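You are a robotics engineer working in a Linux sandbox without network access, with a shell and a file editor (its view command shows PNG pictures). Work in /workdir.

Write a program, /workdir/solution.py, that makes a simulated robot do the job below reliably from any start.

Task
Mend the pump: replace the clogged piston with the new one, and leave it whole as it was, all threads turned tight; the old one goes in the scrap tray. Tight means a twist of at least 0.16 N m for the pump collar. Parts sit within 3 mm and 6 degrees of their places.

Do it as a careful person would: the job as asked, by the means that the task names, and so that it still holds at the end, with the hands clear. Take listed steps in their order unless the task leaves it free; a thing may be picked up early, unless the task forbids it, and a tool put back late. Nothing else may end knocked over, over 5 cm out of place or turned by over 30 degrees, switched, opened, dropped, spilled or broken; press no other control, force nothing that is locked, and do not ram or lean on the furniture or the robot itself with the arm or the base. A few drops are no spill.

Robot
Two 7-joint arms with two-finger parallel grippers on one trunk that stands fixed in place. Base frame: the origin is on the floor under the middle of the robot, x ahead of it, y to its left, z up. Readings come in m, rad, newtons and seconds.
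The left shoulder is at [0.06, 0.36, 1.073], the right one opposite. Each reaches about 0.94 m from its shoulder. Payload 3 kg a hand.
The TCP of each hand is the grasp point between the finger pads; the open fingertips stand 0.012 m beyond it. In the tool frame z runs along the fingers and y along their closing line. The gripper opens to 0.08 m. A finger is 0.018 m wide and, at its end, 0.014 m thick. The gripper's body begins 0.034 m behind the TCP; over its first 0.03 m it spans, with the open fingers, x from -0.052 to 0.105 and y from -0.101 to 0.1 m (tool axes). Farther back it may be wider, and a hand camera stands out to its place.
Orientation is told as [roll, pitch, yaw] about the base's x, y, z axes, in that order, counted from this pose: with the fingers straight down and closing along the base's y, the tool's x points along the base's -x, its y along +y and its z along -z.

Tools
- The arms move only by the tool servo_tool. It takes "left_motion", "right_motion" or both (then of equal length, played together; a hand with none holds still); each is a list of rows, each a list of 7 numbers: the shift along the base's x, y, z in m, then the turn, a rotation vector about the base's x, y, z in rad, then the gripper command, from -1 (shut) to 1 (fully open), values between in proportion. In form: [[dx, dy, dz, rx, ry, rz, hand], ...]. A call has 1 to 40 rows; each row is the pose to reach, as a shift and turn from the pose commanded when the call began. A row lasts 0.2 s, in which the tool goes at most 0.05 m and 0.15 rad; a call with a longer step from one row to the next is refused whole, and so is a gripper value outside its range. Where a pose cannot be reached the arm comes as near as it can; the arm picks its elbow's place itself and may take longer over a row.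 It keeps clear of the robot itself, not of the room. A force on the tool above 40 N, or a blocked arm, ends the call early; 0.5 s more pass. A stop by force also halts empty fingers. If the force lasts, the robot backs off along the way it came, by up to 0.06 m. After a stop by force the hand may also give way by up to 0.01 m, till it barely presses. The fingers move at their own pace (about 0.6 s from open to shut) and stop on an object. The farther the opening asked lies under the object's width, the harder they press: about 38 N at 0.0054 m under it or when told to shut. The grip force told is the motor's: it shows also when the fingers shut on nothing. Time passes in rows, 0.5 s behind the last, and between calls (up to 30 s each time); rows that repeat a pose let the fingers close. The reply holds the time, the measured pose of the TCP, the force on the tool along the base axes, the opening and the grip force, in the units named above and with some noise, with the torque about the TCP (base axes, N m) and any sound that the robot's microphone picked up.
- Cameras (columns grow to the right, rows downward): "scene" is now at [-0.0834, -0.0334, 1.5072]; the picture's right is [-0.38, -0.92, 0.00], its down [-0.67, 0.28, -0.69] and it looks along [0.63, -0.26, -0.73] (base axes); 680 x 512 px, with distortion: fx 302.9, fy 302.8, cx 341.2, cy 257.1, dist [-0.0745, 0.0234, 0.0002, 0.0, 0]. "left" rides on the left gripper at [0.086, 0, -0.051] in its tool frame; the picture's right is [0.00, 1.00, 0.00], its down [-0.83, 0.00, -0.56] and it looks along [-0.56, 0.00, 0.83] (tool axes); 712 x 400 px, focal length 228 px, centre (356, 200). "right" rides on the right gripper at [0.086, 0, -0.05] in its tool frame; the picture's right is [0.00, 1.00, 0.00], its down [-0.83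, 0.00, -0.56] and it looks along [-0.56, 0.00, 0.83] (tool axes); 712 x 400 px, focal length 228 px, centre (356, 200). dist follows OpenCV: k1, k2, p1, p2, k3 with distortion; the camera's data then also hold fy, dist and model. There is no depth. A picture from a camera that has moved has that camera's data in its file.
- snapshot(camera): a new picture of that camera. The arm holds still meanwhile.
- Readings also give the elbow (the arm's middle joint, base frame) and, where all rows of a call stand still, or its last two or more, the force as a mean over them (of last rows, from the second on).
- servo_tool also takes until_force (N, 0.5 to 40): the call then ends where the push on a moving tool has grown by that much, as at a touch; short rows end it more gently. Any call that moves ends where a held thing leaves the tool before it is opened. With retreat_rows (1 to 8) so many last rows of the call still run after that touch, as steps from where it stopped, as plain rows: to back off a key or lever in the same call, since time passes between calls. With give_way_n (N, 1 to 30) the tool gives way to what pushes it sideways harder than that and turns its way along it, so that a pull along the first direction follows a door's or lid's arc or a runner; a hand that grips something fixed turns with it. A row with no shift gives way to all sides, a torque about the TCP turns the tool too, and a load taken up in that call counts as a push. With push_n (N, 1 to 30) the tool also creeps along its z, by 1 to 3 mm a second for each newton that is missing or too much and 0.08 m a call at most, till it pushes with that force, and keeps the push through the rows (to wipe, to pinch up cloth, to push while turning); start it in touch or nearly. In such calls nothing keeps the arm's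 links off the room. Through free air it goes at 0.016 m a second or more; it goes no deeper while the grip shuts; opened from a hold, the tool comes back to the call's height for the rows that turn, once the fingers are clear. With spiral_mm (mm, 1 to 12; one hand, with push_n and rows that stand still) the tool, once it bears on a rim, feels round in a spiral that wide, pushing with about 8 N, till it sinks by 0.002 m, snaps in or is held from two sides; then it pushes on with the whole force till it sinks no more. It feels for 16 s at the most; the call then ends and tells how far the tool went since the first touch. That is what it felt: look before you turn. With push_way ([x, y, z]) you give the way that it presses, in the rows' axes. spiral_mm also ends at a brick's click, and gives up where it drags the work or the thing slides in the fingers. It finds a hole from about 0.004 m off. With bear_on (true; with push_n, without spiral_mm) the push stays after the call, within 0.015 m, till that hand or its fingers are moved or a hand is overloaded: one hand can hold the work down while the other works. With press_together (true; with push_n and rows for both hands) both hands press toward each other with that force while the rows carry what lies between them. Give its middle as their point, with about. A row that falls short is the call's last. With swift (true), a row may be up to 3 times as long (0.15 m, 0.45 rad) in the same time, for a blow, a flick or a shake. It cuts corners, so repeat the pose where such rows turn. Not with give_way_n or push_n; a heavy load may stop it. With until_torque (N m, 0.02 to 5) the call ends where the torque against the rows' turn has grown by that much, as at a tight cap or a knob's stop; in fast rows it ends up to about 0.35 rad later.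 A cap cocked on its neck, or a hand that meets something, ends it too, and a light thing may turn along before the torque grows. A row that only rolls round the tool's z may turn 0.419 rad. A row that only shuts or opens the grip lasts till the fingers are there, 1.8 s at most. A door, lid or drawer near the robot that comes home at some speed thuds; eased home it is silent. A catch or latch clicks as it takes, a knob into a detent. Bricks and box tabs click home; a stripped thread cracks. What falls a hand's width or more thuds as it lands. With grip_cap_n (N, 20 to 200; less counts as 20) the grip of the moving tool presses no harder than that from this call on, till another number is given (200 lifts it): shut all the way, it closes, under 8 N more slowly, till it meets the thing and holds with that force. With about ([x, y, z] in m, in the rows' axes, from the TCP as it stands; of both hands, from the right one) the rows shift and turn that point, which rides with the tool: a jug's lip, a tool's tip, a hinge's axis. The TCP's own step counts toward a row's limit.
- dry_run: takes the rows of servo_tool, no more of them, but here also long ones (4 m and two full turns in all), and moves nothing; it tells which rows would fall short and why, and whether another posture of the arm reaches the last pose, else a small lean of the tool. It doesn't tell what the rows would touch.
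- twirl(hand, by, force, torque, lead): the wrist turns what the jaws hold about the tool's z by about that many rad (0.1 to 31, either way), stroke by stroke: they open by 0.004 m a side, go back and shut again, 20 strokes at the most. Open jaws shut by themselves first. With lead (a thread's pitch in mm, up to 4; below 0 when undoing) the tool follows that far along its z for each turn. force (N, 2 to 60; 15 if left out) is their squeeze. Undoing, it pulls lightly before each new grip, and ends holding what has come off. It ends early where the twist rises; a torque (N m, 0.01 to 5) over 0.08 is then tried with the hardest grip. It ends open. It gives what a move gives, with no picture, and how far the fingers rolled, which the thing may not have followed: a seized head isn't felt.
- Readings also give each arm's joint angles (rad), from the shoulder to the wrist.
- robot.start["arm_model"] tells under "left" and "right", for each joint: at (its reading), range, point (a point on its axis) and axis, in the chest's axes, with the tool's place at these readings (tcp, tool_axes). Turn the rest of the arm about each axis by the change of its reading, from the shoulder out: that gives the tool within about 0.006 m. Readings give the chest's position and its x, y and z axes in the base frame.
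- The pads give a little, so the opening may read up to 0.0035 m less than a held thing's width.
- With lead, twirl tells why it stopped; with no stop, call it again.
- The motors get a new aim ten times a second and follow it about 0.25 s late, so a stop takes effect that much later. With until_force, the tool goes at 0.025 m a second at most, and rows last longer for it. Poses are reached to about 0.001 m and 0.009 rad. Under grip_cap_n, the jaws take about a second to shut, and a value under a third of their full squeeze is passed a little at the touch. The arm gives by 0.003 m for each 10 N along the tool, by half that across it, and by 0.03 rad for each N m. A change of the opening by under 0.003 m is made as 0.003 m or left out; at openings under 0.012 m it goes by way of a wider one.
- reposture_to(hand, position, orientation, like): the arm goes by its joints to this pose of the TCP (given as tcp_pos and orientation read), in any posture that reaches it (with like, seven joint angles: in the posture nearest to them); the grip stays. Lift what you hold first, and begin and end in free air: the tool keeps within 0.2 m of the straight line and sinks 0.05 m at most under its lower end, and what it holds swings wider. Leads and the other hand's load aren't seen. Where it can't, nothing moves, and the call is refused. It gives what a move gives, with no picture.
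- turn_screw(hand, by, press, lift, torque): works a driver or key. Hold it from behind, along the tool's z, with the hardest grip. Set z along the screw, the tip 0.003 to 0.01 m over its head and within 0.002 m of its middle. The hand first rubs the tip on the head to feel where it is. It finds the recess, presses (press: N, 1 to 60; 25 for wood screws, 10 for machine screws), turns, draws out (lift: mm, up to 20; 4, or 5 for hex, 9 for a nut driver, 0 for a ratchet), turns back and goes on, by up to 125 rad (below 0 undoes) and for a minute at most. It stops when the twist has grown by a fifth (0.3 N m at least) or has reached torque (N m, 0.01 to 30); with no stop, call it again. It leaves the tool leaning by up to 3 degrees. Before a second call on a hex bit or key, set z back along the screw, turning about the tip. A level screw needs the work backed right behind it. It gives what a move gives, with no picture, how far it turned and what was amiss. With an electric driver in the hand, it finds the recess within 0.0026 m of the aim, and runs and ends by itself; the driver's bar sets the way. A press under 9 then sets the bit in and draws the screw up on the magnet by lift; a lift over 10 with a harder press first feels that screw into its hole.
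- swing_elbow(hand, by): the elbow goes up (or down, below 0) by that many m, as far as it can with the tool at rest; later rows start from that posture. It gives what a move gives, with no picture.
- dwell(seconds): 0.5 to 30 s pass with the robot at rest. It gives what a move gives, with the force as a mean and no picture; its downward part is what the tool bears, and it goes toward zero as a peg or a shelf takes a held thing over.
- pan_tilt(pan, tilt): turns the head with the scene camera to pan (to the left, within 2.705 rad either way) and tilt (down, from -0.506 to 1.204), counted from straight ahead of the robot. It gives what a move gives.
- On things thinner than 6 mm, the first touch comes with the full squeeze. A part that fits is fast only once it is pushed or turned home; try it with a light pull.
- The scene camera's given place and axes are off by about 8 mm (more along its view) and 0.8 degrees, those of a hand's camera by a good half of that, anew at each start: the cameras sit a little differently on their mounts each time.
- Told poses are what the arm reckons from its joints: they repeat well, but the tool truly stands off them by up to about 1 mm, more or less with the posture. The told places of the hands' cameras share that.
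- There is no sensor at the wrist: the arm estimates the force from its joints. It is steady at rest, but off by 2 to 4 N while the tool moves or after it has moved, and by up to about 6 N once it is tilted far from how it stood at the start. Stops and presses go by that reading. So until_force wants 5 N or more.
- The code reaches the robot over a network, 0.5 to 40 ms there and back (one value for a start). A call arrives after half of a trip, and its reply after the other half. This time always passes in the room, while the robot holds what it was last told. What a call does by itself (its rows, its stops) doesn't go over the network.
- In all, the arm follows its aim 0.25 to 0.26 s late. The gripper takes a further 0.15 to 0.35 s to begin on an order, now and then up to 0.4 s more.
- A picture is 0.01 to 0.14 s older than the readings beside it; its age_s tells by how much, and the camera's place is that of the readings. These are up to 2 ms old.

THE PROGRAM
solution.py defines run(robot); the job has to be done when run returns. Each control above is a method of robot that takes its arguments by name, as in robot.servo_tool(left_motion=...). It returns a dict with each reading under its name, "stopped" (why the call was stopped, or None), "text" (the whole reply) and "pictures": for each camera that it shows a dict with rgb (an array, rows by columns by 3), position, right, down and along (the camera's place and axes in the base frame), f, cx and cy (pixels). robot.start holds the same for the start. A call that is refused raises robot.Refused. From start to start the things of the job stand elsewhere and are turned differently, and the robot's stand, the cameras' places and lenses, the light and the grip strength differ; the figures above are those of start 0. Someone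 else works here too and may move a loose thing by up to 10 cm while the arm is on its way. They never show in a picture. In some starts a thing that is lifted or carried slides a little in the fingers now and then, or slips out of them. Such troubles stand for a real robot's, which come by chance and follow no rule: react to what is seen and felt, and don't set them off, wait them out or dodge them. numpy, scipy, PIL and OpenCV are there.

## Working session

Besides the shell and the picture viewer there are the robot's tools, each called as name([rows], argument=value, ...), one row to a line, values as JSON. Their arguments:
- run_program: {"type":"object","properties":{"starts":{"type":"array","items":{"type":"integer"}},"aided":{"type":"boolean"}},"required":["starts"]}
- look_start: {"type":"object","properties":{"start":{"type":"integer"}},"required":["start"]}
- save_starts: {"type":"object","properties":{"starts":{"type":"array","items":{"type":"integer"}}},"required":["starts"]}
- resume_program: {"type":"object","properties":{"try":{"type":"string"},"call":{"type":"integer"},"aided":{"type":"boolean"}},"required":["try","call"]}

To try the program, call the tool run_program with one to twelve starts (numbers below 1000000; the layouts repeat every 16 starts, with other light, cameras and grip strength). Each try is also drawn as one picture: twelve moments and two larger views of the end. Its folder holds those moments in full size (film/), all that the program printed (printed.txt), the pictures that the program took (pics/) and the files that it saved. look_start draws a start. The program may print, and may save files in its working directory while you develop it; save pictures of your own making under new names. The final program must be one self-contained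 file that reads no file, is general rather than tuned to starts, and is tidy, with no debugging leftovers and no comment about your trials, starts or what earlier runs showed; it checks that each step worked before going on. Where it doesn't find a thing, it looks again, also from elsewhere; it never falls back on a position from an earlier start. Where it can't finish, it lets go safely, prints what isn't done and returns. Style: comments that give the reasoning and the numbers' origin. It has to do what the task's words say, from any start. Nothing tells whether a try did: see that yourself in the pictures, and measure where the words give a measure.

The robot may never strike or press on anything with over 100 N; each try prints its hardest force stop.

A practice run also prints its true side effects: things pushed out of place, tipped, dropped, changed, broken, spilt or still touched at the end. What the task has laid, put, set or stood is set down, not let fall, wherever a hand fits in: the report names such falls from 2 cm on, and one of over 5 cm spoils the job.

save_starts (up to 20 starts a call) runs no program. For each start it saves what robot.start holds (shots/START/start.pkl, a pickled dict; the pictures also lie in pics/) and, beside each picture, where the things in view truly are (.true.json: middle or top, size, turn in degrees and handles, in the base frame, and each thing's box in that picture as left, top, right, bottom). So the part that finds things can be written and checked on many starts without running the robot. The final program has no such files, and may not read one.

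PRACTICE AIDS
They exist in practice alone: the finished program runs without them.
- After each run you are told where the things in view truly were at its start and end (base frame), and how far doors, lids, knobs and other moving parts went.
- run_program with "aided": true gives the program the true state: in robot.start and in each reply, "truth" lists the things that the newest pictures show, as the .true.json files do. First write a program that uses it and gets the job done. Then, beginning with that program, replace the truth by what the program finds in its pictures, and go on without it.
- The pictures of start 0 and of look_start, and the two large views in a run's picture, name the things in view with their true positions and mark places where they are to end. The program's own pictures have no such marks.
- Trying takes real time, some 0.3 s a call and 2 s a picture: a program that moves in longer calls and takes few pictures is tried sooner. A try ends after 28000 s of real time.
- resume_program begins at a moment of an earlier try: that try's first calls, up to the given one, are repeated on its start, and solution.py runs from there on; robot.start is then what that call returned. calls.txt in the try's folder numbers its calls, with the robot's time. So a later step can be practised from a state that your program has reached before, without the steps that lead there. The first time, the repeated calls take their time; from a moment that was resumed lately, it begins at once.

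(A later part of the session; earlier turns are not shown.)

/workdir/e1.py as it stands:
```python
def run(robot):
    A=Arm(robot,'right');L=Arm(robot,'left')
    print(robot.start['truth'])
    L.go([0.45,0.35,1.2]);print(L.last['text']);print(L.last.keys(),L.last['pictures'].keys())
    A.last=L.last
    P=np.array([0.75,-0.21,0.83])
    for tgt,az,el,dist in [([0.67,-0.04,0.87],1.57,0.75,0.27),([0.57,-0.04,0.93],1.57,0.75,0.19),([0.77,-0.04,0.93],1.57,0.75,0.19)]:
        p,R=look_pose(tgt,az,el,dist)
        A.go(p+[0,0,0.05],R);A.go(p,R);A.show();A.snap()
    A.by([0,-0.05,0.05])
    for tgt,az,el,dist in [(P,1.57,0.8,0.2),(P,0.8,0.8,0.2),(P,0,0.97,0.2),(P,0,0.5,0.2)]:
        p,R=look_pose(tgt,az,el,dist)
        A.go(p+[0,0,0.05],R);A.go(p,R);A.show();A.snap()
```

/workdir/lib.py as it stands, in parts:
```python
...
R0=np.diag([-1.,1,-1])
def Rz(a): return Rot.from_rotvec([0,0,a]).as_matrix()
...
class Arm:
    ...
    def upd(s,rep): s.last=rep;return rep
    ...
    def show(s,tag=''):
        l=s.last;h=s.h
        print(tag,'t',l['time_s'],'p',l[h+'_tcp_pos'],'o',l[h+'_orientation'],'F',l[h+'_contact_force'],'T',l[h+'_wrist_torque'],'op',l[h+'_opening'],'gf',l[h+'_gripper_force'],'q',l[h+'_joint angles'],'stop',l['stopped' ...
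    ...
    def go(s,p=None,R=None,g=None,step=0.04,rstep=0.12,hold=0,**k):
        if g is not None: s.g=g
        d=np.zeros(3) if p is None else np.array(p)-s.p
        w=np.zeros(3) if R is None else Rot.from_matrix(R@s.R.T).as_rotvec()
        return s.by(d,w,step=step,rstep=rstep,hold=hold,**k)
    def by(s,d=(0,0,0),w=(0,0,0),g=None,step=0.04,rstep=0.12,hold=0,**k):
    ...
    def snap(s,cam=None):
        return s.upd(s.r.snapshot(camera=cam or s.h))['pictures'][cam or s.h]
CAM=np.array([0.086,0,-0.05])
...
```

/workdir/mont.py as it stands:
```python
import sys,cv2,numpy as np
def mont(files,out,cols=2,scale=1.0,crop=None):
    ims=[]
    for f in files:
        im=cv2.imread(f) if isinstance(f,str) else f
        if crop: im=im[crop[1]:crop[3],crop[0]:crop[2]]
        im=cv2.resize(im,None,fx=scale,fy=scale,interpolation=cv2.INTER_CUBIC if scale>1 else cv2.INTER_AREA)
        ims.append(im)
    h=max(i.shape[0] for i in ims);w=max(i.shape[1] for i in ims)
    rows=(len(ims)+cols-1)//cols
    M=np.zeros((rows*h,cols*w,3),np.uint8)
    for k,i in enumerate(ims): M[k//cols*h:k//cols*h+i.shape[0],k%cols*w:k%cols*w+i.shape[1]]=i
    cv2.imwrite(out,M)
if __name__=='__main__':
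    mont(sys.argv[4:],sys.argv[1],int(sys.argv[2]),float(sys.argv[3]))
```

run_program(starts=[0], aided=true)

```text
start 0: the program crashed; ended at 7 s after 4 calls; force stops 0; side effects: none; picture: runs/003_start0/film.png
truly, at the start (base frame, m): new piston middle [0.851, -0.356, 0.782], turned -106.0 degrees; pump collar middle [0.75, -0.21, 0.834], turned 0.0 degrees; pump head middle [0.75, -0.23, 0.884], turned 0.0 degrees; clogged piston middle [0.75, -0.21, 0.84], turned 0.0 degrees; scrap top [0.49, -0.21, 0.744], turned 0.0 degrees; leaflet middle [0.671, -0.022, 0.873], turned 1.0 degrees; scrap tray middle [0.49, -0.21, 0.755], turned 0.0 degrees; leaflet middle [0.705, 0.201, 0.873], turned -180.0 degrees
truly, at the end (base frame, m): new piston middle [0.851, -0.356, 0.782], turned -106.0 degrees; pump collar middle [0.75, -0.21, 0.834], turned 0.0 degrees; pump head middle [0.75, -0.23, 0.884], turned 0.0 degrees; clogged piston middle [0.75, -0.21, 0.84], turned 0.0 degrees; scrap top [0.49, -0.21, 0.744], turned 0.0 degrees; leaflet middle [0.671, -0.022, 0.873], turned 1.0 degrees; scrap tray middle [0.49, -0.21, 0.755], turned 0.0 degrees; splash guard middle [0.41, 0.343, 0.793], turned -180.0 degrees; leaflet middle [0.705, 0.201, 0.873], turned -180.0 degrees; splash guard middle [0.41, 0.378, 0.793], turned -180.0 degrees; splash guard middle [0.41, 0.412, 0.793], turned -180.0 degrees; splash guard middle [0.41, 0.447, 0.793], turned -180.0 degrees
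foot_top_z': [0.74, 1.005]}, {'name': 'scrap tray', 'centre': [0.49, -0.21, 0.755], 'size': [0.17, 0.12, 0.03], 'yaw': 0.0, 'tilt': 0, 'foot_top_z': [0.74, 0.77]}, {'name': 'leaflet', 'centre': [0.705, 0.201, 0.873], 'size': [0.42, 0.193, 0.265], 'yaw': -180.0, 'tilt': 0, 'foot_top_z': [0.74, 1.005]}]
time_s: 2.6
left_tcp_pos: [0.4505, 0.3497, 1.1999]
left_orientation: [-0.002, 0.0, -0.002]
left_contact_force: [1.1, -0.7, -0.8]
left_wrist_torque: [-0.03, 0.22, 0.23]
left_opening: 0.0801
left_gripper_force: 0.1
left_joint angles: [0.3, -0.55, -0.215, 2.265, -0.11, 1.417, 0.131]
left_elbow: [-0.027, 0.4048, 1.3849]
right_tcp_pos: [0.4673, -0.4659, 1.0763]
right_orientation: [0.0, 0.0, 0.0]
right_contact_force: [-0.8, 0.1, -0.5]
right_wrist_torque: [-0.23, -0.17, 0.1]
right_opening: 0.0801
right_gripper_force: 0.1
right_joint angles: [-0.253, -0.389, -0.002, 2.463, 0.0, 1.066, -0.253]
right_elbow: [0.0179, -0.3491, 1.397]
left joints allow a turn about the tool's z of: [4.712, -3.142]
chest position: [0.0003, -0.0001, 1.0731]
chest axes: [[1.0, 0.0001, -0.0002], [-0.0001, 1.0, 0.0002], [0.0002, -0.0002, 1.0]]
head pan, tilt: [-0.393, 0.813]
dict_keys(['stopped', 'text', 'time_s', 'left_tcp_pos', 'left_orientation', 'left_contact_force', 'left_wrist_torque', 'left_opening', 'left_gripper_force', 'left_joint angles', 'left_elbow', 'right_tcp_pos', 'right_orientation', 'right_contact_force', 'right_wrist_torque', 'right_opening', 'right_gripper_force', 'right_joint angles', 'right_elbow', "left joints allow a turn about the tool's z of", 'chest position', 'chest axes', 'head pan, tilt', 'truth', 'pictures']) dict_keys([])
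 t 6.8 p [0.6689, -0.1426, 1.0241] o [0.0, -0.232, 1.564] F [0.1, 0.4, 1.1] T [-0.19, -0.2, 0.13] op 0.0801 gf 0.0 q [0.115, 0.309, 0.195, 1.812, 0.197, 0.967, -1.372] stop None
Traceback (most recent call last):
  File "solution.py", line 58, in run
    A.go(p+[0,0,0.05],R);A.go(p,R);A.show();A.snap()
    ~~~~^^^^^^^^^^^^^^^^
  File "solution.py", line 26, in go
    d=np.zeros(3) if p is None else np.array(p)-s.p
                                                ^^^
  File "solution.py", line 14, in p
    def p(s): return np.array(s.last[s.h+'_tcp_pos'])
                              ~~~~~~^^^^^^^^^^^^^^^^
KeyError: 'right_tcp_pos'
```

```bash
cd /workdir; python3 - <<'E'
s=open('lib.py').read()
s=s.replace("return s.upd(s.r.snapshot(camera=cam or s.h))['pictures'][cam or s.h]","s.shot=s.r.snapshot(camera=cam or s.h)\n        return s.shot['pictures'][cam or s.h]")
open('lib.py','w').write(s)
E
sed -i 's/print(robot.start\[.truth.\])/pass/; s/print(L.last\[.text.\]);print(L.last.keys(),L.last\[.pictures.\].keys())//' e1.py; echo "    print(A.shot['text'],A.shot.keys())" >> e1.py; cat lib.py e1.py > solution.py
```

```text
(no output)
```

run_program(starts=[0], aided=true)

```text
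start 0: the program ran to its end; ended at 23 s after 23 calls; force stops 0; side effects: none; picture: runs/004_start0/film.png
truly, at the start (base frame, m): new piston middle [0.851, -0.356, 0.782], turned -106.0 degrees; pump collar middle [0.75, -0.21, 0.834], turned 0.0 degrees; pump head middle [0.75, -0.23, 0.884], turned 0.0 degrees; clogged piston middle [0.75, -0.21, 0.84], turned 0.0 degrees; scrap top [0.49, -0.21, 0.744], turned 0.0 degrees; leaflet middle [0.671, -0.022, 0.873], turned 1.0 degrees; scrap tray middle [0.49, -0.21, 0.755], turned 0.0 degrees; leaflet middle [0.705, 0.201, 0.873], turned -180.0 degrees
truly, at the end (base frame, m): new piston middle [0.851, -0.356, 0.782], turned -106.0 degrees; pump collar middle [0.75, -0.21, 0.834], turned 0.0 degrees; pump head middle [0.75, -0.23, 0.884], turned 0.0 degrees; clogged piston middle [0.75, -0.21, 0.84], turned 0.0 degrees; scrap top [0.49, -0.21, 0.744], turned 0.0 degrees; leaflet middle [0.671, -0.022, 0.873], turned 1.0 degrees; scrap tray middle [0.49, -0.21, 0.755], turned 0.0 degrees; splash guard middle [0.41, 0.343, 0.793], turned -180.0 degrees; splash guard middle [0.41, 0.378, 0.793], turned -180.0 degrees; splash guard middle [0.41, 0.412, 0.793], turned -180.0 degrees; splash guard middle [0.41, 0.447, 0.793], turned -180.0 degrees; leaflet middle [0.705, 0.201, 0.873], turned -180.0 degrees
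 t 6.8 p [0.6704, -0.1433, 1.0247] o [-0.002, -0.227, 1.571] F [0.2, -0.4, 1.7] T [-0.14, -0.21, 0.04] op 0.0801 gf 0.0 q [0.115, 0.312, 0.195, 1.805, 0.188, 0.97, -1.374] stop None
 t 9.1 p [0.5699, -0.0837, 1.0296] o [0.005, -0.223, 1.571] F [-0.1, 0.3, 2.9] T [-0.24, -0.1, 0.24] op 0.0801 gf 0.1 q [0.19, 0.099, 0.265, 2.089, 0.23, 0.876, -1.258] stop None
 t 11.8 p [0.7702, -0.084, 1.0284] o [-0.002, -0.225, 1.572] F [-0.7, 1.8, 1.7] T [-0.42, -0.24, 0.23] op 0.0801 gf 0.1 q [0.187, 0.714, 0.208, 1.169, 0.082, 1.194, -1.26] stop None
 t 15.1 p [0.7502, -0.257, 0.9378] o [0.003, -0.173, 1.569] F [-0.8, 1.5, 2.0] T [-0.29, -0.11, 0.09] op 0.0801 gf 0.0 q [-0.026, 0.59, 0.168, 1.59, 0.098, 0.953, -1.513] stop None
 t 18.0 p [0.7178, -0.2421, 0.9393] o [0.003, -0.171, 0.805] F [0.5, 1.5, 1.8] T [-0.33, 0.02, 0.26] op 0.0801 gf 0.1 q [0.115, 0.445, 0.049, 1.843, 0.127, 0.723, -0.738] stop None
 t 20.9 p [0.7231, -0.2098, 0.9457] o [0.003, 0.0, 0.002] F [-0.4, 1.1, 1.9] T [-0.33, 0.0, 0.23] op 0.0801 gf 0.0 q [0.342, 0.531, -0.14, 1.655, 0.089, 0.963, 0.168] stop None
 t 23.3 p [0.674, -0.2097, 0.921] o [-0.002, -0.475, -0.002] F [-2.2, 0.5, 0.0] T [-0.33, -0.31, 0.03] op 0.0801 gf 0.0 q [0.517, 0.351, -0.288, 2.22, -0.199, 0.127, 0.461] stop None
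taken dict_keys(['stopped', 'text', 'taken', 'truth', 'pictures'])
```

```bash
cd /workdir; ls runs/004_start0 runs/004_start0/pics; cat runs/004_start0/calls.txt | head -30; python3 mont.py v/a.png 1 2 $(ls runs/004_start0/pics/*right.png | sed -n 2p);  python3 mont.py v/b.png 1 2 $(ls runs/004_start0/pics/*right.png | sed -n 3,4p); python3 mont.py v/c.png 2 1.3 $(ls runs/004_start0/pics/*right.png | tail -4)
```

```text
runs/004_start0:
calls.txt
film
film.png
pics
printed.txt
solution.py

runs/004_start0/pics:
000_left.json
000_left.png
000_right.json
000_right.png
000_scene.json
000_scene.png
005_right.json
005_right.png
008_right.json
008_right.png
012_right.json
012_right.png
016_right.json
016_right.png
020_right.json
020_right.png
023_right.json
023_right.png
027_right.json
027_right.png
1 2.5 s servo_tool
2 5.9 s servo_tool
3 6.8 s servo_tool
4 6.8 s snapshot
5 8.2 s servo_tool
6 9.1 s servo_tool
7 9.1 s snapshot
8 10.9 s servo_tool
9 11.8 s servo_tool
10 11.8 s snapshot
11 12.8 s servo_tool
12 14.1 s servo_tool
13 15.1 s servo_tool
14 15.1 s snapshot
15 17.0 s servo_tool
16 18.0 s servo_tool
17 18.0 s snapshot
18 19.9 s servo_tool
19 20.9 s servo_tool
20 20.9 s snapshot
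21 22.4 s servo_tool
22 23.3 s servo_tool
23 23.3 s snapshot
```

View /workdir/v/b.png

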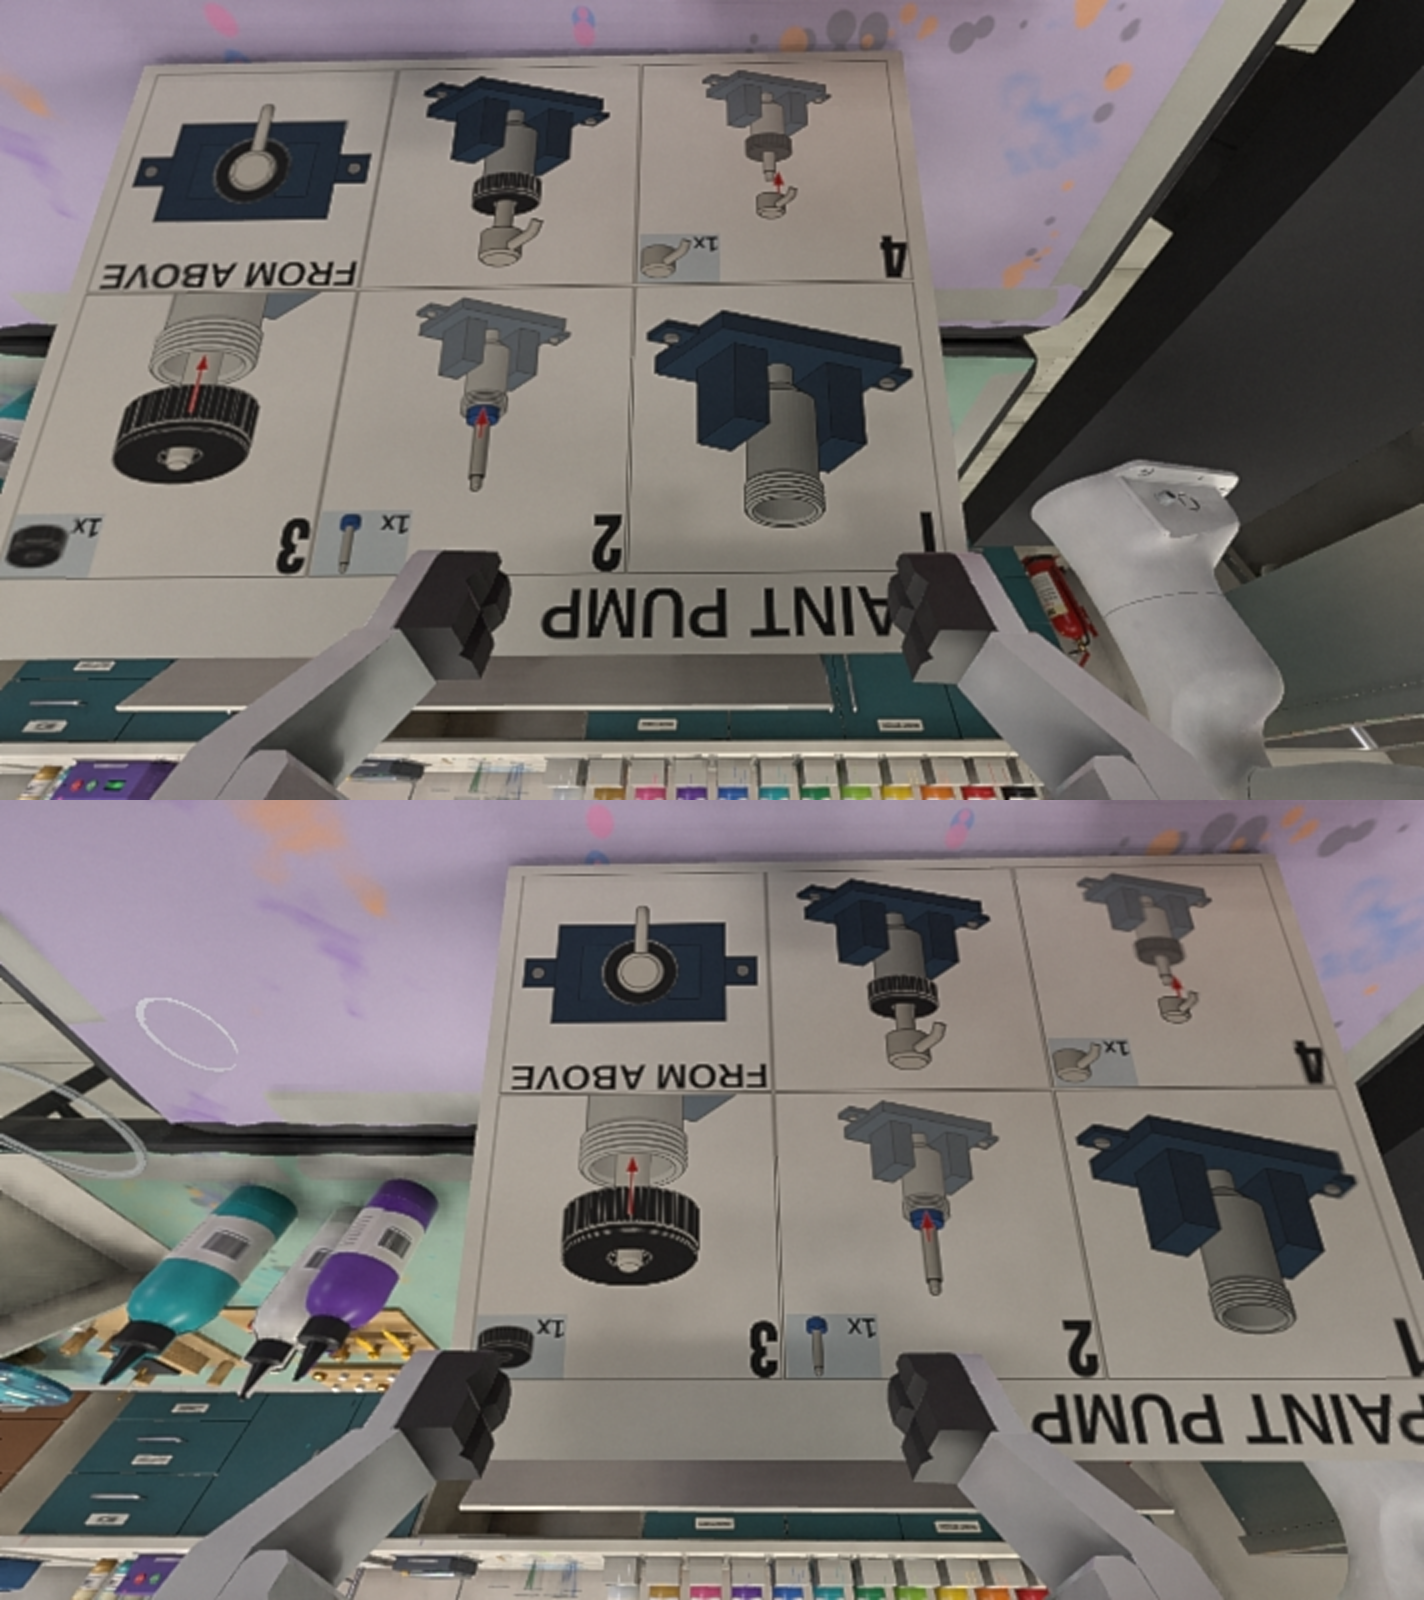

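View /workdir/v/c.png

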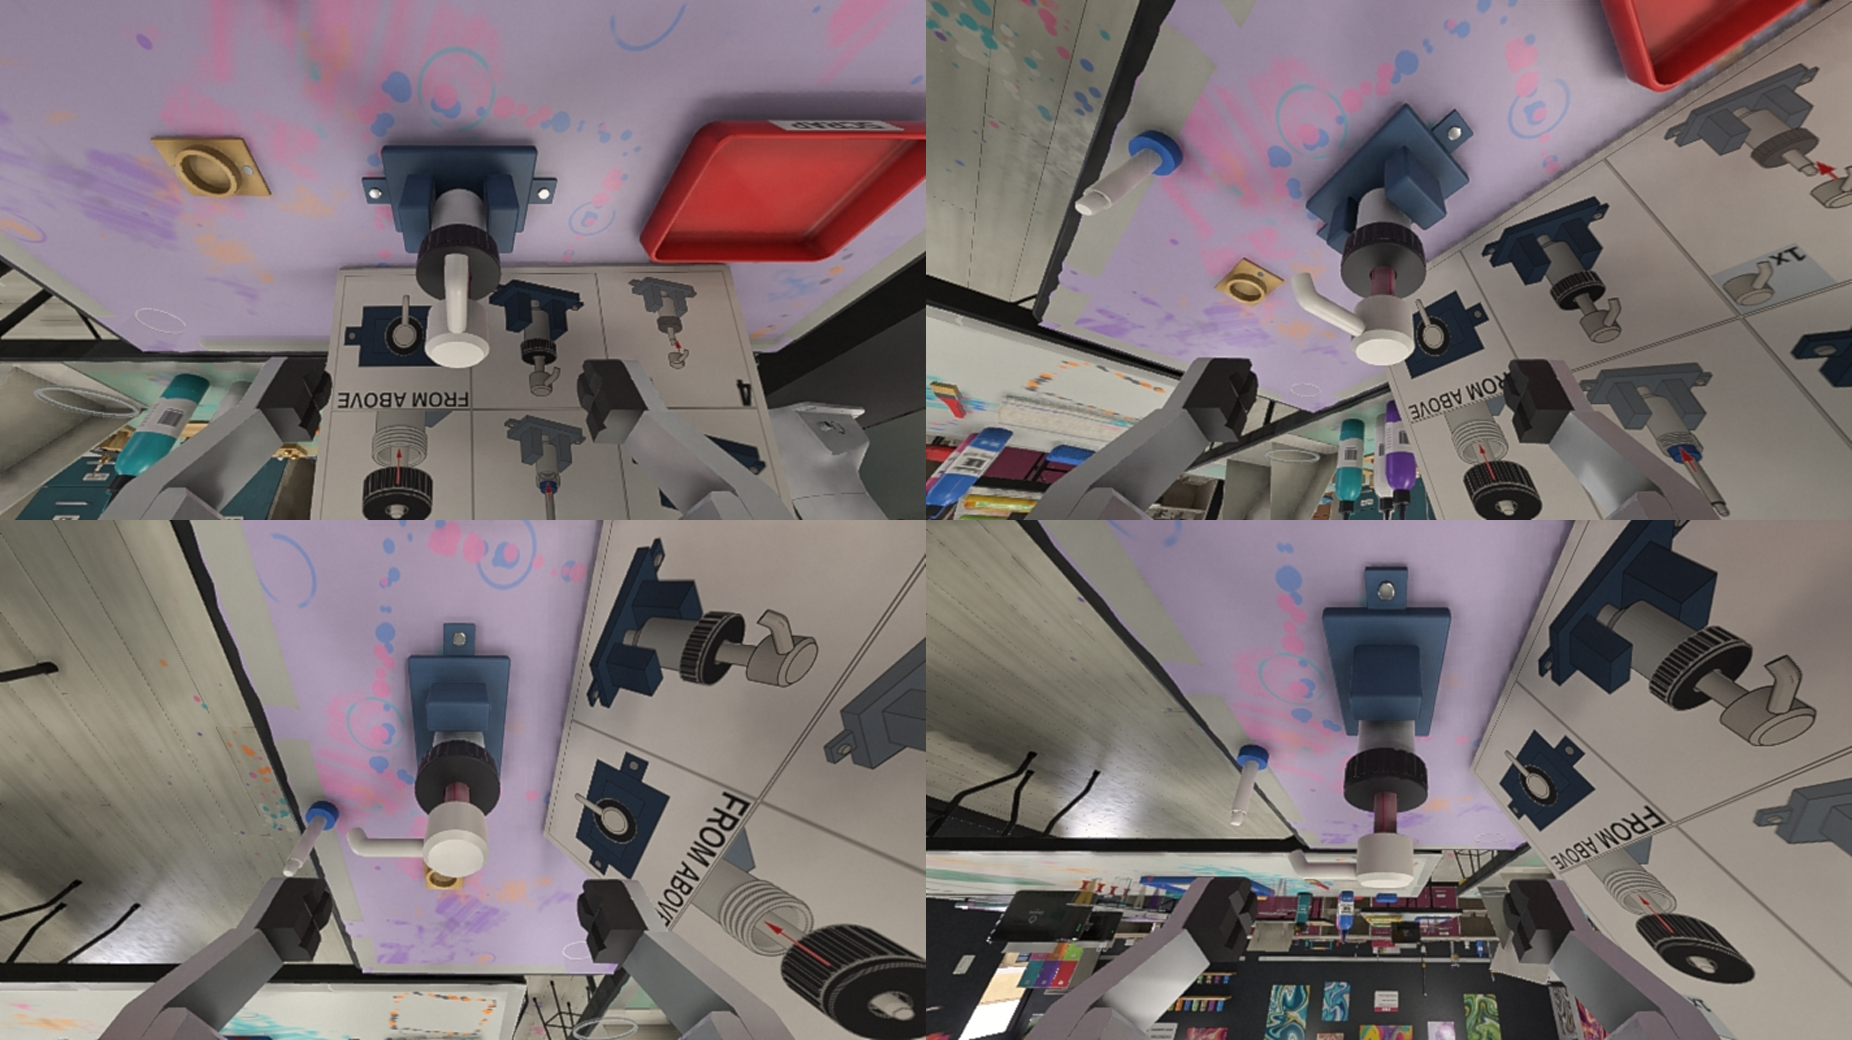

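```bash
cd /workdir; cat > vt.py <<'E'
import numpy as np,cv2,json,glob
from mont import mont
def load(f):
    f=f.replace('.png','').replace('.json','')
    d=json.load(open(f+'.json'))
    for k in ('position','right','down','along'): d[k]=np.array(d[k])
    d['rgb']=cv2.imread(f+'.png')[:,:,::-1].copy()
    return d
def proj(c,P):
    P=np.atleast_2d(P)-c['position']
    z=P@c['along'];x=P@c['right']/z;y=P@c['down']/z
    if 'dist' in c:
        k=c['dist'];r2=x*x+y*y;g=1+k[0]*r2+k[1]*r2*r2
        x,y=x*g+2*k[2]*x*y+k[3]*(r2+2*x*x),y*g+k[2]*(r2+2*y*y)+2*k[3]*x*y
    return np.stack([c['cx']+c['f']*x,c['cy']+c.get('fy',c['f'])*y],1)
def ray(c,u,v):
    x,y=(u-c['cx'])/c['f'],(v-c['cy'])/c.get('fy',c['f'])
    if 'dist' in c:
        x,y=cv2.undistortPoints(np.array([[[x,y]]],float),np.eye(3),np.array(c['dist'],float))[0,0]
    d=c['along']+x*c['right']+y*c['down'];return d/np.linalg.norm(d)
def onz(c,u,v,z):
    d=ray(c,u,v);return c['position']+d*(z-c['position'][2])/d[2]
def tri(obs):
    A=np.zeros((3,3));b=np.zeros(3)
    for c,u,v in obs:
        d=ray(c,u,v);M=np.eye(3)-np.outer(d,d);A+=M;b+=M@c['position']
    return np.linalg.solve(A,b)
def circ(x,y,z,r,n=60):
    a=np.linspace(0,2*np.pi,n);return np.stack([x+r*np.cos(a),y+r*np.sin(a),z+0*a],1)
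def zoom(c,centre,half=70,s=5,curves=(),flip=False,grid=False,gamma=1.0):
    u,v=(proj(c,centre)[0] if len(centre)==3 else centre)
    hx,hy=(half,half) if np.isscalar(half) else half
    u0,v0=int(u-hx),int(v-hy)
    M=np.array([[s,0,-s*u0+(s-1)/2],[0,s,-s*v0+(s-1)/2]],float)
    src=c['rgb'][:,:,::-1]
    if gamma!=1: src=(255*(src/255.)**gamma).astype(np.uint8)
    im=cv2.warpAffine(src,M,(int(2*hx*s),int(2*hy*s)),flags=cv2.INTER_CUBIC)
    for C in curves:
        q=proj(c,C)@M[:,:2].T+M[:,2]
        for p in q: cv2.circle(im,(int(p[0]*16),int(p[1]*16)),14,(0,255,0),-1,cv2.LINE_AA,4)
    if grid:
        for a in range((u0//20+1)*20,u0+2*hx,20):
            x=int((a-u0)*s+(s-1)/2);cv2.line(im,(x,0),(x,8),(0,255,255));cv2.putText(im,str(a),(x-12,22),0,0.4,(0,255,255))
        for a in range((v0//20+1)*20,v0+2*hy,20):
            y=int((a-v0)*s+(s-1)/2);cv2.line(im,(0,y),(8,y),(0,255,255));cv2.putText(im,str(a),(10,y+4),0,0.4,(0,255,255))
    return im[::-1,::-1].copy() if flip else im
E
python3 -c "
from vt import *
cs=[load(f'runs/004_start0/pics/{n:03d}_right') for n in (16,20,23,27)]
x,y=0.75,-0.21
cur=[circ(x,y,0.896,0.016),circ(x,y,0.872,0.016),circ(x,y,0.844,0.025),circ(x,y,0.824,0.025)]
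mont([zoom(c,[x,y,0.83],(80,110),4,cur,grid=True,gamma=0.7) for c in (cs[0],cs[1],cs[3])],'v/a.png',3)
"; grep -o '"name": "new piston[^}]*}' shots/13/pics/*.true.json
```

```text
shots/13/pics/000_left.true.json:"name": "new piston", "centre": [0.795, -0.023, 0.756], "size": [0.03, 0.03, 0.085], "yaw": -100.0, "tilt": 89, "foot_top_z": [0.738, 0.774], "box": [269, 232, 282, 252]}
shots/13/pics/000_right.true.json:"name": "new piston", "centre": [0.795, -0.023, 0.756], "size": [0.03, 0.03, 0.085], "yaw": -100.0, "tilt": 89, "foot_top_z": [0.738, 0.774], "box": [452, 232, 471, 262]}
shots/13/pics/000_scene.true.json:"name": "new piston", "centre": [0.795, -0.023, 0.756], "size": [0.03, 0.03, 0.085], "yaw": -100.0, "tilt": 89, "foot_top_z": [0.738, 0.774]}
```

View /workdir/v/a.png

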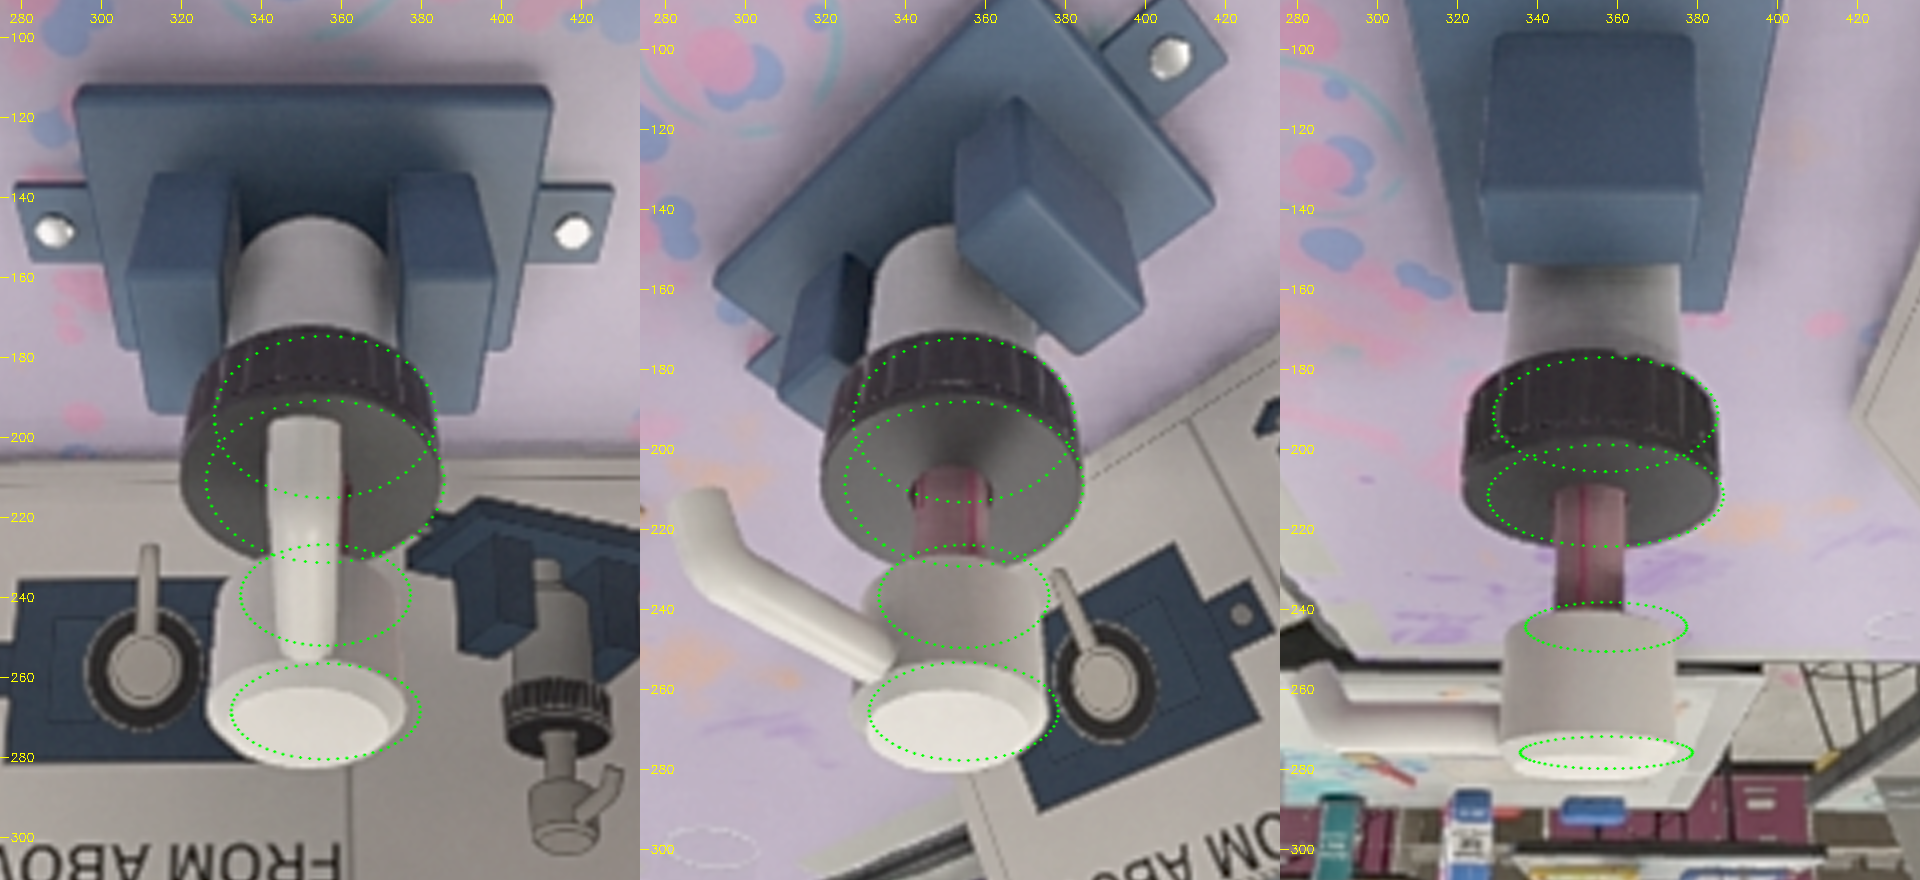

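```bash
cd /workdir; cat >> lib.py <<'E'
def truth(rep,names=('pump head','pump collar','clogged piston','new piston')):
    for t in rep.get('truth',[]):
        if t['name'] in names: print('     T',t['name'],t['centre'],t['yaw'],t['tilt'],t['foot_top_z'])
def snd(rep):
    for l in rep['text'].split('\n'):
        if not l.startswith(('left','right_','chest','head pan','time_s','right joints')): print('     >',l)
E
cat > e1.py <<'E'
def run(robot):
    A=Arm(robot,'right');L=Arm(robot,'left')
    L.go([0.45,0.35,1.2])
    A.last=L.last
    x,y=0.75,-0.21
    R=Rz(np.pi/2)@R0
    A.go([x,y,0.96],R);A.go([x,y,0.885],R,hold=2);A.show();A.snap()
    A.by(g=-1,hold=4);A.show('grip');A.snap();truth(A.shot)
    for i in range(3):
        A.by([0,0,-0.002],step=0.001,hold=2);A.show('down');snd(A.last)
    A.snap();truth(A.shot)
    for i in range(14):
        A.by([0,0,0.003],step=0.001,hold=2);A.show('up');snd(A.last)
        if i%3==2: A.snap();truth(A.shot)
    A.by([0,0,0.03]);A.show();A.snap();truth(A.shot)
E
cat lib.py e1.py > solution.py; python3 -c "
from vt import *
cs=[load(f'runs/004_start0/pics/{n:03d}_right') for n in (16,20,23,27)]
mont([zoom(cs[0],(160,133),60,5,grid=True),zoom(cs[1],(247,218),60,5,grid=True),zoom(cs[1],(155,130),60,5,grid=True)],'v/a.png',3)
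"
```

```text
(no output)
```

run_program(starts=[0], aided=true)

```text
start 0: the program ran to its end; ended at 38 s after 30 calls; force stops 0; side effects: wj head is still touched; picture: runs/005_start0/film.png
truly, at the start (base frame, m): new piston middle [0.851, -0.356, 0.782], turned -106.0 degrees; pump collar middle [0.75, -0.21, 0.834], turned 0.0 degrees; pump head middle [0.75, -0.23, 0.884], turned 0.0 degrees; clogged piston middle [0.75, -0.21, 0.84], turned 0.0 degrees; scrap top [0.49, -0.21, 0.744], turned 0.0 degrees; leaflet middle [0.671, -0.022, 0.873], turned 1.0 degrees; scrap tray middle [0.49, -0.21, 0.755], turned 0.0 degrees; leaflet middle [0.705, 0.201, 0.873], turned -180.0 degrees
truly, at the end (base frame, m): new piston middle [0.851, -0.356, 0.782], turned -106.0 degrees; pump collar middle [0.75, -0.21, 0.834], turned 0.0 degrees; pump head middle [0.75, -0.23, 0.949], turned 0.0 degrees; clogged piston middle [0.75, -0.21, 0.84], turned 0.0 degrees; scrap top [0.49, -0.21, 0.744], turned 0.0 degrees; leaflet middle [0.671, -0.022, 0.873], turned 1.0 degrees; scrap tray middle [0.49, -0.21, 0.755], turned 0.0 degrees; splash guard middle [0.41, 0.343, 0.793], turned -180.0 degrees; splash guard middle [0.41, 0.378, 0.793], turned -180.0 degrees; splash guard middle [0.41, 0.412, 0.793], turned -180.0 degrees; splash guard middle [0.41, 0.447, 0.793], turned -180.0 degrees; leaflet middle [0.705, 0.201, 0.873], turned -180.0 degrees
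0.0 0 [0.883, 0.908]
     T clogged piston [0.75, -0.21, 0.84] 0.0 0 [0.798, 0.883]
up t 26.0 p [0.7498, -0.2089, 0.8992] o [-0.004, -0.005, 1.57] F [0.7, -0.3, 1.7] T [-0.04, 0.12, 0.06] op 0.0314 gf 37.9 q [0.038, 0.681, 0.218, 1.545, -0.166, 0.93, -1.264] stop None
up t 27.6 p [0.7499, -0.2087, 0.9027] o [-0.004, -0.005, 1.57] F [-1.1, 1.2, 0.2] T [-0.21, 0.02, 0.05] op 0.0314 gf 38.1 q [0.038, 0.675, 0.218, 1.543, -0.164, 0.937, -1.264] stop None
up t 29.1 p [0.7496, -0.2088, 0.9049] o [-0.004, -0.005, 1.57] F [-1.9, -0.2, -0.9] T [-0.11, -0.15, 0.08] op 0.0314 gf 38.0 q [0.038, 0.672, 0.218, 1.543, -0.164, 0.941, -1.264] stop None
     T new piston [0.851, -0.356, 0.782] -106.0 0 [0.74, 0.825]
     T pump collar [0.75, -0.21, 0.834] 0.0 0 [0.824, 0.844]
     T pump head [0.75, -0.23, 0.905] 0.0 0 [0.893, 0.917]
     T clogged piston [0.75, -0.21, 0.84] 0.0 0 [0.798, 0.883]
up t 30.7 p [0.7496, -0.2087, 0.9083] o [-0.004, -0.005, 1.57] F [-1.5, 0.8, 0.1] T [-0.13, -0.11, 0.08] op 0.0314 gf 37.9 q [0.037, 0.667, 0.22, 1.543, -0.162, 0.946, -1.264] stop None
up t 32.2 p [0.7498, -0.2089, 0.9112] o [-0.004, -0.005, 1.57] F [-1.2, 1.0, -0.3] T [-0.28, -0.07, 0.17] op 0.0314 gf 38.0 q [0.037, 0.665, 0.22, 1.539, -0.161, 0.951, -1.265] stop None
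up t 33.7 p [0.7499, -0.2089, 0.9141] o [-0.004, -0.005, 1.57] F [0.1, 2.3, -0.3] T [-0.43, 0.13, 0.06] op 0.0314 gf 37.6 q [0.037, 0.66, 0.222, 1.538, -0.161, 0.958, -1.265] stop None
     T new piston [0.851, -0.356, 0.782] -106.0 0 [0.74, 0.825]
     T pump collar [0.75, -0.21, 0.834] 0.0 0 [0.824, 0.844]
     T pump head [0.75, -0.23, 0.914] 0.0 0 [0.902, 0.926]
     T clogged piston [0.75, -0.21, 0.84] 0.0 0 [0.798, 0.883]
up t 35.3 p [0.7499, -0.209, 0.9167] o [-0.004, -0.005, 1.57] F [-0.9, 1.3, -0.1] T [-0.4, 0.1, 0.06] op 0.0314 gf 37.9 q [0.035, 0.656, 0.222, 1.538, -0.159, 0.962, -1.265] stop None
up t 36.8 p [0.7499, -0.2087, 0.9203] o [-0.004, -0.005, 1.57] F [-0.5, -0.4, 0.8] T [-0.21, -0.09, 0.13] op 0.0314 gf 37.9 q [0.035, 0.651, 0.223, 1.536, -0.159, 0.969, -1.267] stop None
 t 37.6 p [0.7496, -0.2093, 0.9497] o [-0.004, -0.005, 1.57] F [-1.5, 1.4, -0.3] T [-0.31, -0.15, -0.01] op 0.0314 gf 38.4 q [0.031, 0.613, 0.23, 1.52, -0.148, 1.023, -1.272] stop None
     T new piston [0.851, -0.356, 0.782] -106.0 0 [0.74, 0.825]
     T pump collar [0.75, -0.21, 0.834] 0.0 0 [0.824, 0.844]
     T pump head [0.75, -0.23, 0.949] 0.0 0 [0.937, 0.961]
     T clogged piston [0.75, -0.21, 0.84] 0.0 0 [0.798, 0.883]
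```

View /workdir/v/a.png

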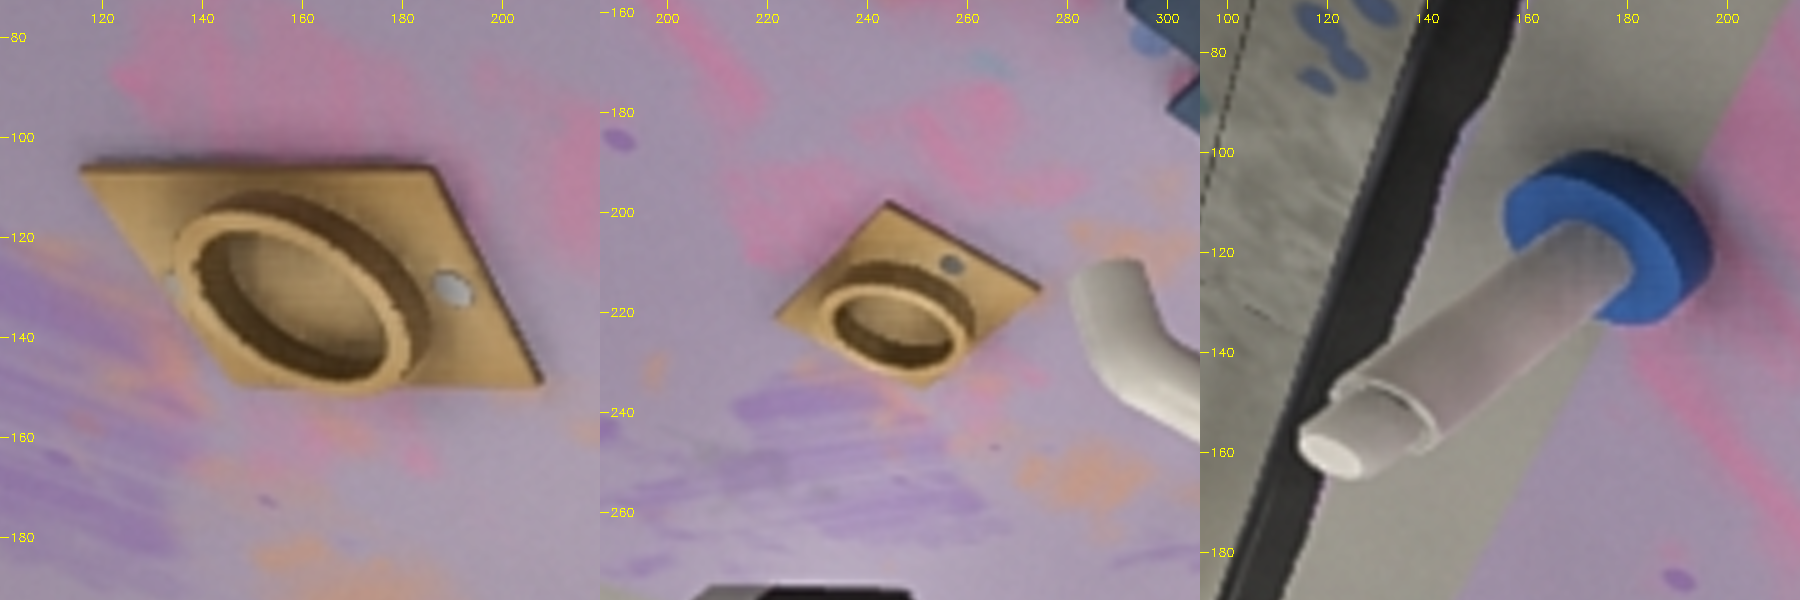

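```bash
cd /workdir; grep -v "new piston\|pump collar" runs/005_start0/printed.txt | sed 's/ q \[.*\]//' | head -30; ls runs/005_start0/pics/*right.png; python3 -c "
from vt import *
import glob
cs=[load(f'runs/004_start0/pics/{n:03d}_right') for n in (16,20,23,27)]
print(onz(cs[0],116,106,0.743),onz(cs[0],186,106,0.743),onz(cs[0],208,149,0.743),onz(cs[0],147,149,0.743))
print(tri([(cs[0],159,133),(cs[1],245,223)]))
for u,v in [(139,122),(176,143),(150,119),(168,149)]: print(onz(cs[0],u,v,0.752))
fs=sorted(glob.glob('runs/005_start0/pics/*right.png'))
mont([fs[1],fs[2],fs[4],fs[-1]],'v/a.png',2,1.3)
"
```

```text
 t 8.8 p [0.7505, -0.2088, 0.8846] o [-0.004, -0.005, 1.57] F [-1.2, 0.5, 1.3] T [-0.25, -0.07, 0.03] op 0.0801 gf 0.1 stop None
grip t 11.1 p [0.7501, -0.2087, 0.8845] o [-0.004, -0.005, 1.57] F [-1.3, -0.1, 1.2] T [-0.19, 0.0, 0.01] op 0.0314 gf 38.2 stop None
     T pump head [0.75, -0.23, 0.884] 0.0 0 [0.872, 0.896]
     T clogged piston [0.75, -0.21, 0.84] 0.0 0 [0.798, 0.883]
down t 12.5 p [0.7501, -0.2087, 0.8845] o [-0.004, -0.005, 1.571] F [-2.5, -0.4, 4.7] T [-0.21, 0.03, 0.03] op 0.0314 gf 38.3 stop None
down t 13.8 p [0.7501, -0.2087, 0.8845] o [-0.004, -0.005, 1.571] F [-4.0, -0.9, 8.1] T [-0.21, 0.06, 0.03] op 0.0314 gf 38.3 stop None
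down t 15.2 p [0.7501, -0.2087, 0.8845] o [-0.004, -0.005, 1.571] F [-5.6, -1.3, 11.6] T [-0.22, 0.09, 0.04] op 0.0314 gf 37.7 stop None
     T pump head [0.75, -0.23, 0.884] 0.0 0 [0.872, 0.896]
     T clogged piston [0.75, -0.21, 0.84] 0.0 0 [0.798, 0.883]
up t 16.8 p [0.7501, -0.2087, 0.8845] o [-0.004, -0.005, 1.571] F [-3.4, -0.8, 6.6] T [-0.2, 0.03, 0.03] op 0.0314 gf 38.1 stop None
up t 18.3 p [0.7501, -0.2087, 0.8845] o [-0.004, -0.005, 1.571] F [-0.9, -0.2, 1.2] T [-0.19, -0.02, 0.02] op 0.0314 gf 38.2 stop None
up t 19.8 p [0.7501, -0.2087, 0.8845] o [-0.004, -0.005, 1.571] F [-0.5, 0.3, -6.6] T [-0.19, -0.05, 0.04] op 0.0314 gf 38.2 stop None
     T pump head [0.75, -0.23, 0.884] 0.0 0 [0.872, 0.896]
     T clogged piston [0.75, -0.21, 0.84] 0.0 0 [0.798, 0.883]
up t 21.4 p [0.7499, -0.209, 0.89] o [-0.004, -0.005, 1.57] F [-1.3, -0.1, 0.3] T [-0.13, -0.12, -0.06] op 0.0314 gf 37.9 stop None
     > heard: pop
up t 22.9 p [0.7498, -0.209, 0.8932] o [-0.004, -0.005, 1.57] F [-3.7, -0.7, 0.6] T [-0.14, -0.3, -0.06] op 0.0314 gf 37.5 stop None
up t 24.4 p [0.7498, -0.2089, 0.8958] o [-0.004, -0.005, 1.57] F [-1.3, -1.2, -0.1] T [-0.08, -0.04, 0.06] op 0.0314 gf 38.2 stop None
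     T pump head [0.75, -0.23, 0.895] 0.0 0 [0.883, 0.908]
     T clogged piston [0.75, -0.21, 0.84] 0.0 0 [0.798, 0.883]
up t 26.0 p [0.7498, -0.2089, 0.8992] o [-0.004, -0.005, 1.57] F [0.7, -0.3, 1.7] T [-0.04, 0.12, 0.06] op 0.0314 gf 37.9 stop None
up t 27.6 p [0.7499, -0.2087, 0.9027] o [-0.004, -0.005, 1.57] F [-1.1, 1.2, 0.2] T [-0.21, 0.02, 0.05] op 0.0314 gf 38.1 stop None
up t 29.1 p [0.7496, -0.2088, 0.9049] o [-0.004, -0.005, 1.57] F [-1.9, -0.2, -0.9] T [-0.11, -0.15, 0.08] op 0.0314 gf 38.0 stop None
     T pump head [0.75, -0.23, 0.905] 0.0 0 [0.893, 0.917]
     T clogged piston [0.75, -0.21, 0.84] 0.0 0 [0.798, 0.883]
up t 30.7 p [0.7496, -0.2087, 0.9083] o [-0.004, -0.005, 1.57] F [-1.5, 0.8, 0.1] T [-0.13, -0.11, 0.08] op 0.0314 gf 37.9 stop None
up t 32.2 p [0.7498, -0.2089, 0.9112] o [-0.004, -0.005, 1.57] F [-1.2, 1.0, -0.3] T [-0.28, -0.07, 0.17] op 0.0314 gf 38.0 stop None
up t 33.7 p [0.7499, -0.2089, 0.9141] o [-0.004, -0.005, 1.57] F [0.1, 2.3, -0.3] T [-0.43, 0.13, 0.06] op 0.0314 gf 37.6 stop None
     T pump head [0.75, -0.23, 0.914] 0.0 0 [0.902, 0.926]
     T clogged piston [0.75, -0.21, 0.84] 0.0 0 [0.798, 0.883]
runs/005_start0/pics/000_right.png
runs/005_start0/pics/005_right.png
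runs/005_start0/pics/007_right.png
runs/005_start0/pics/012_right.png
runs/005_start0/pics/017_right.png
runs/005_start0/pics/022_right.png
runs/005_start0/pics/026_right.png
runs/005_start0/pics/031_right.png
runs/005_start0/pics/036_right.png
[ 0.99146895 -0.25977078  0.743     ] [ 0.92102389 -0.25960173  0.743     ] [ 0.92142998 -0.20991949  0.743     ] [ 0.99207589 -0.21011945  0.743     ]
[ 0.95887459 -0.23438776  0.75029742]
[ 0.97060831 -0.24709787  0.752     ]
[ 0.94623533 -0.2230335   0.752     ]
[ 0.95742849 -0.25023173  0.752     ]
[ 0.95928036 -0.21556316  0.752     ]
```

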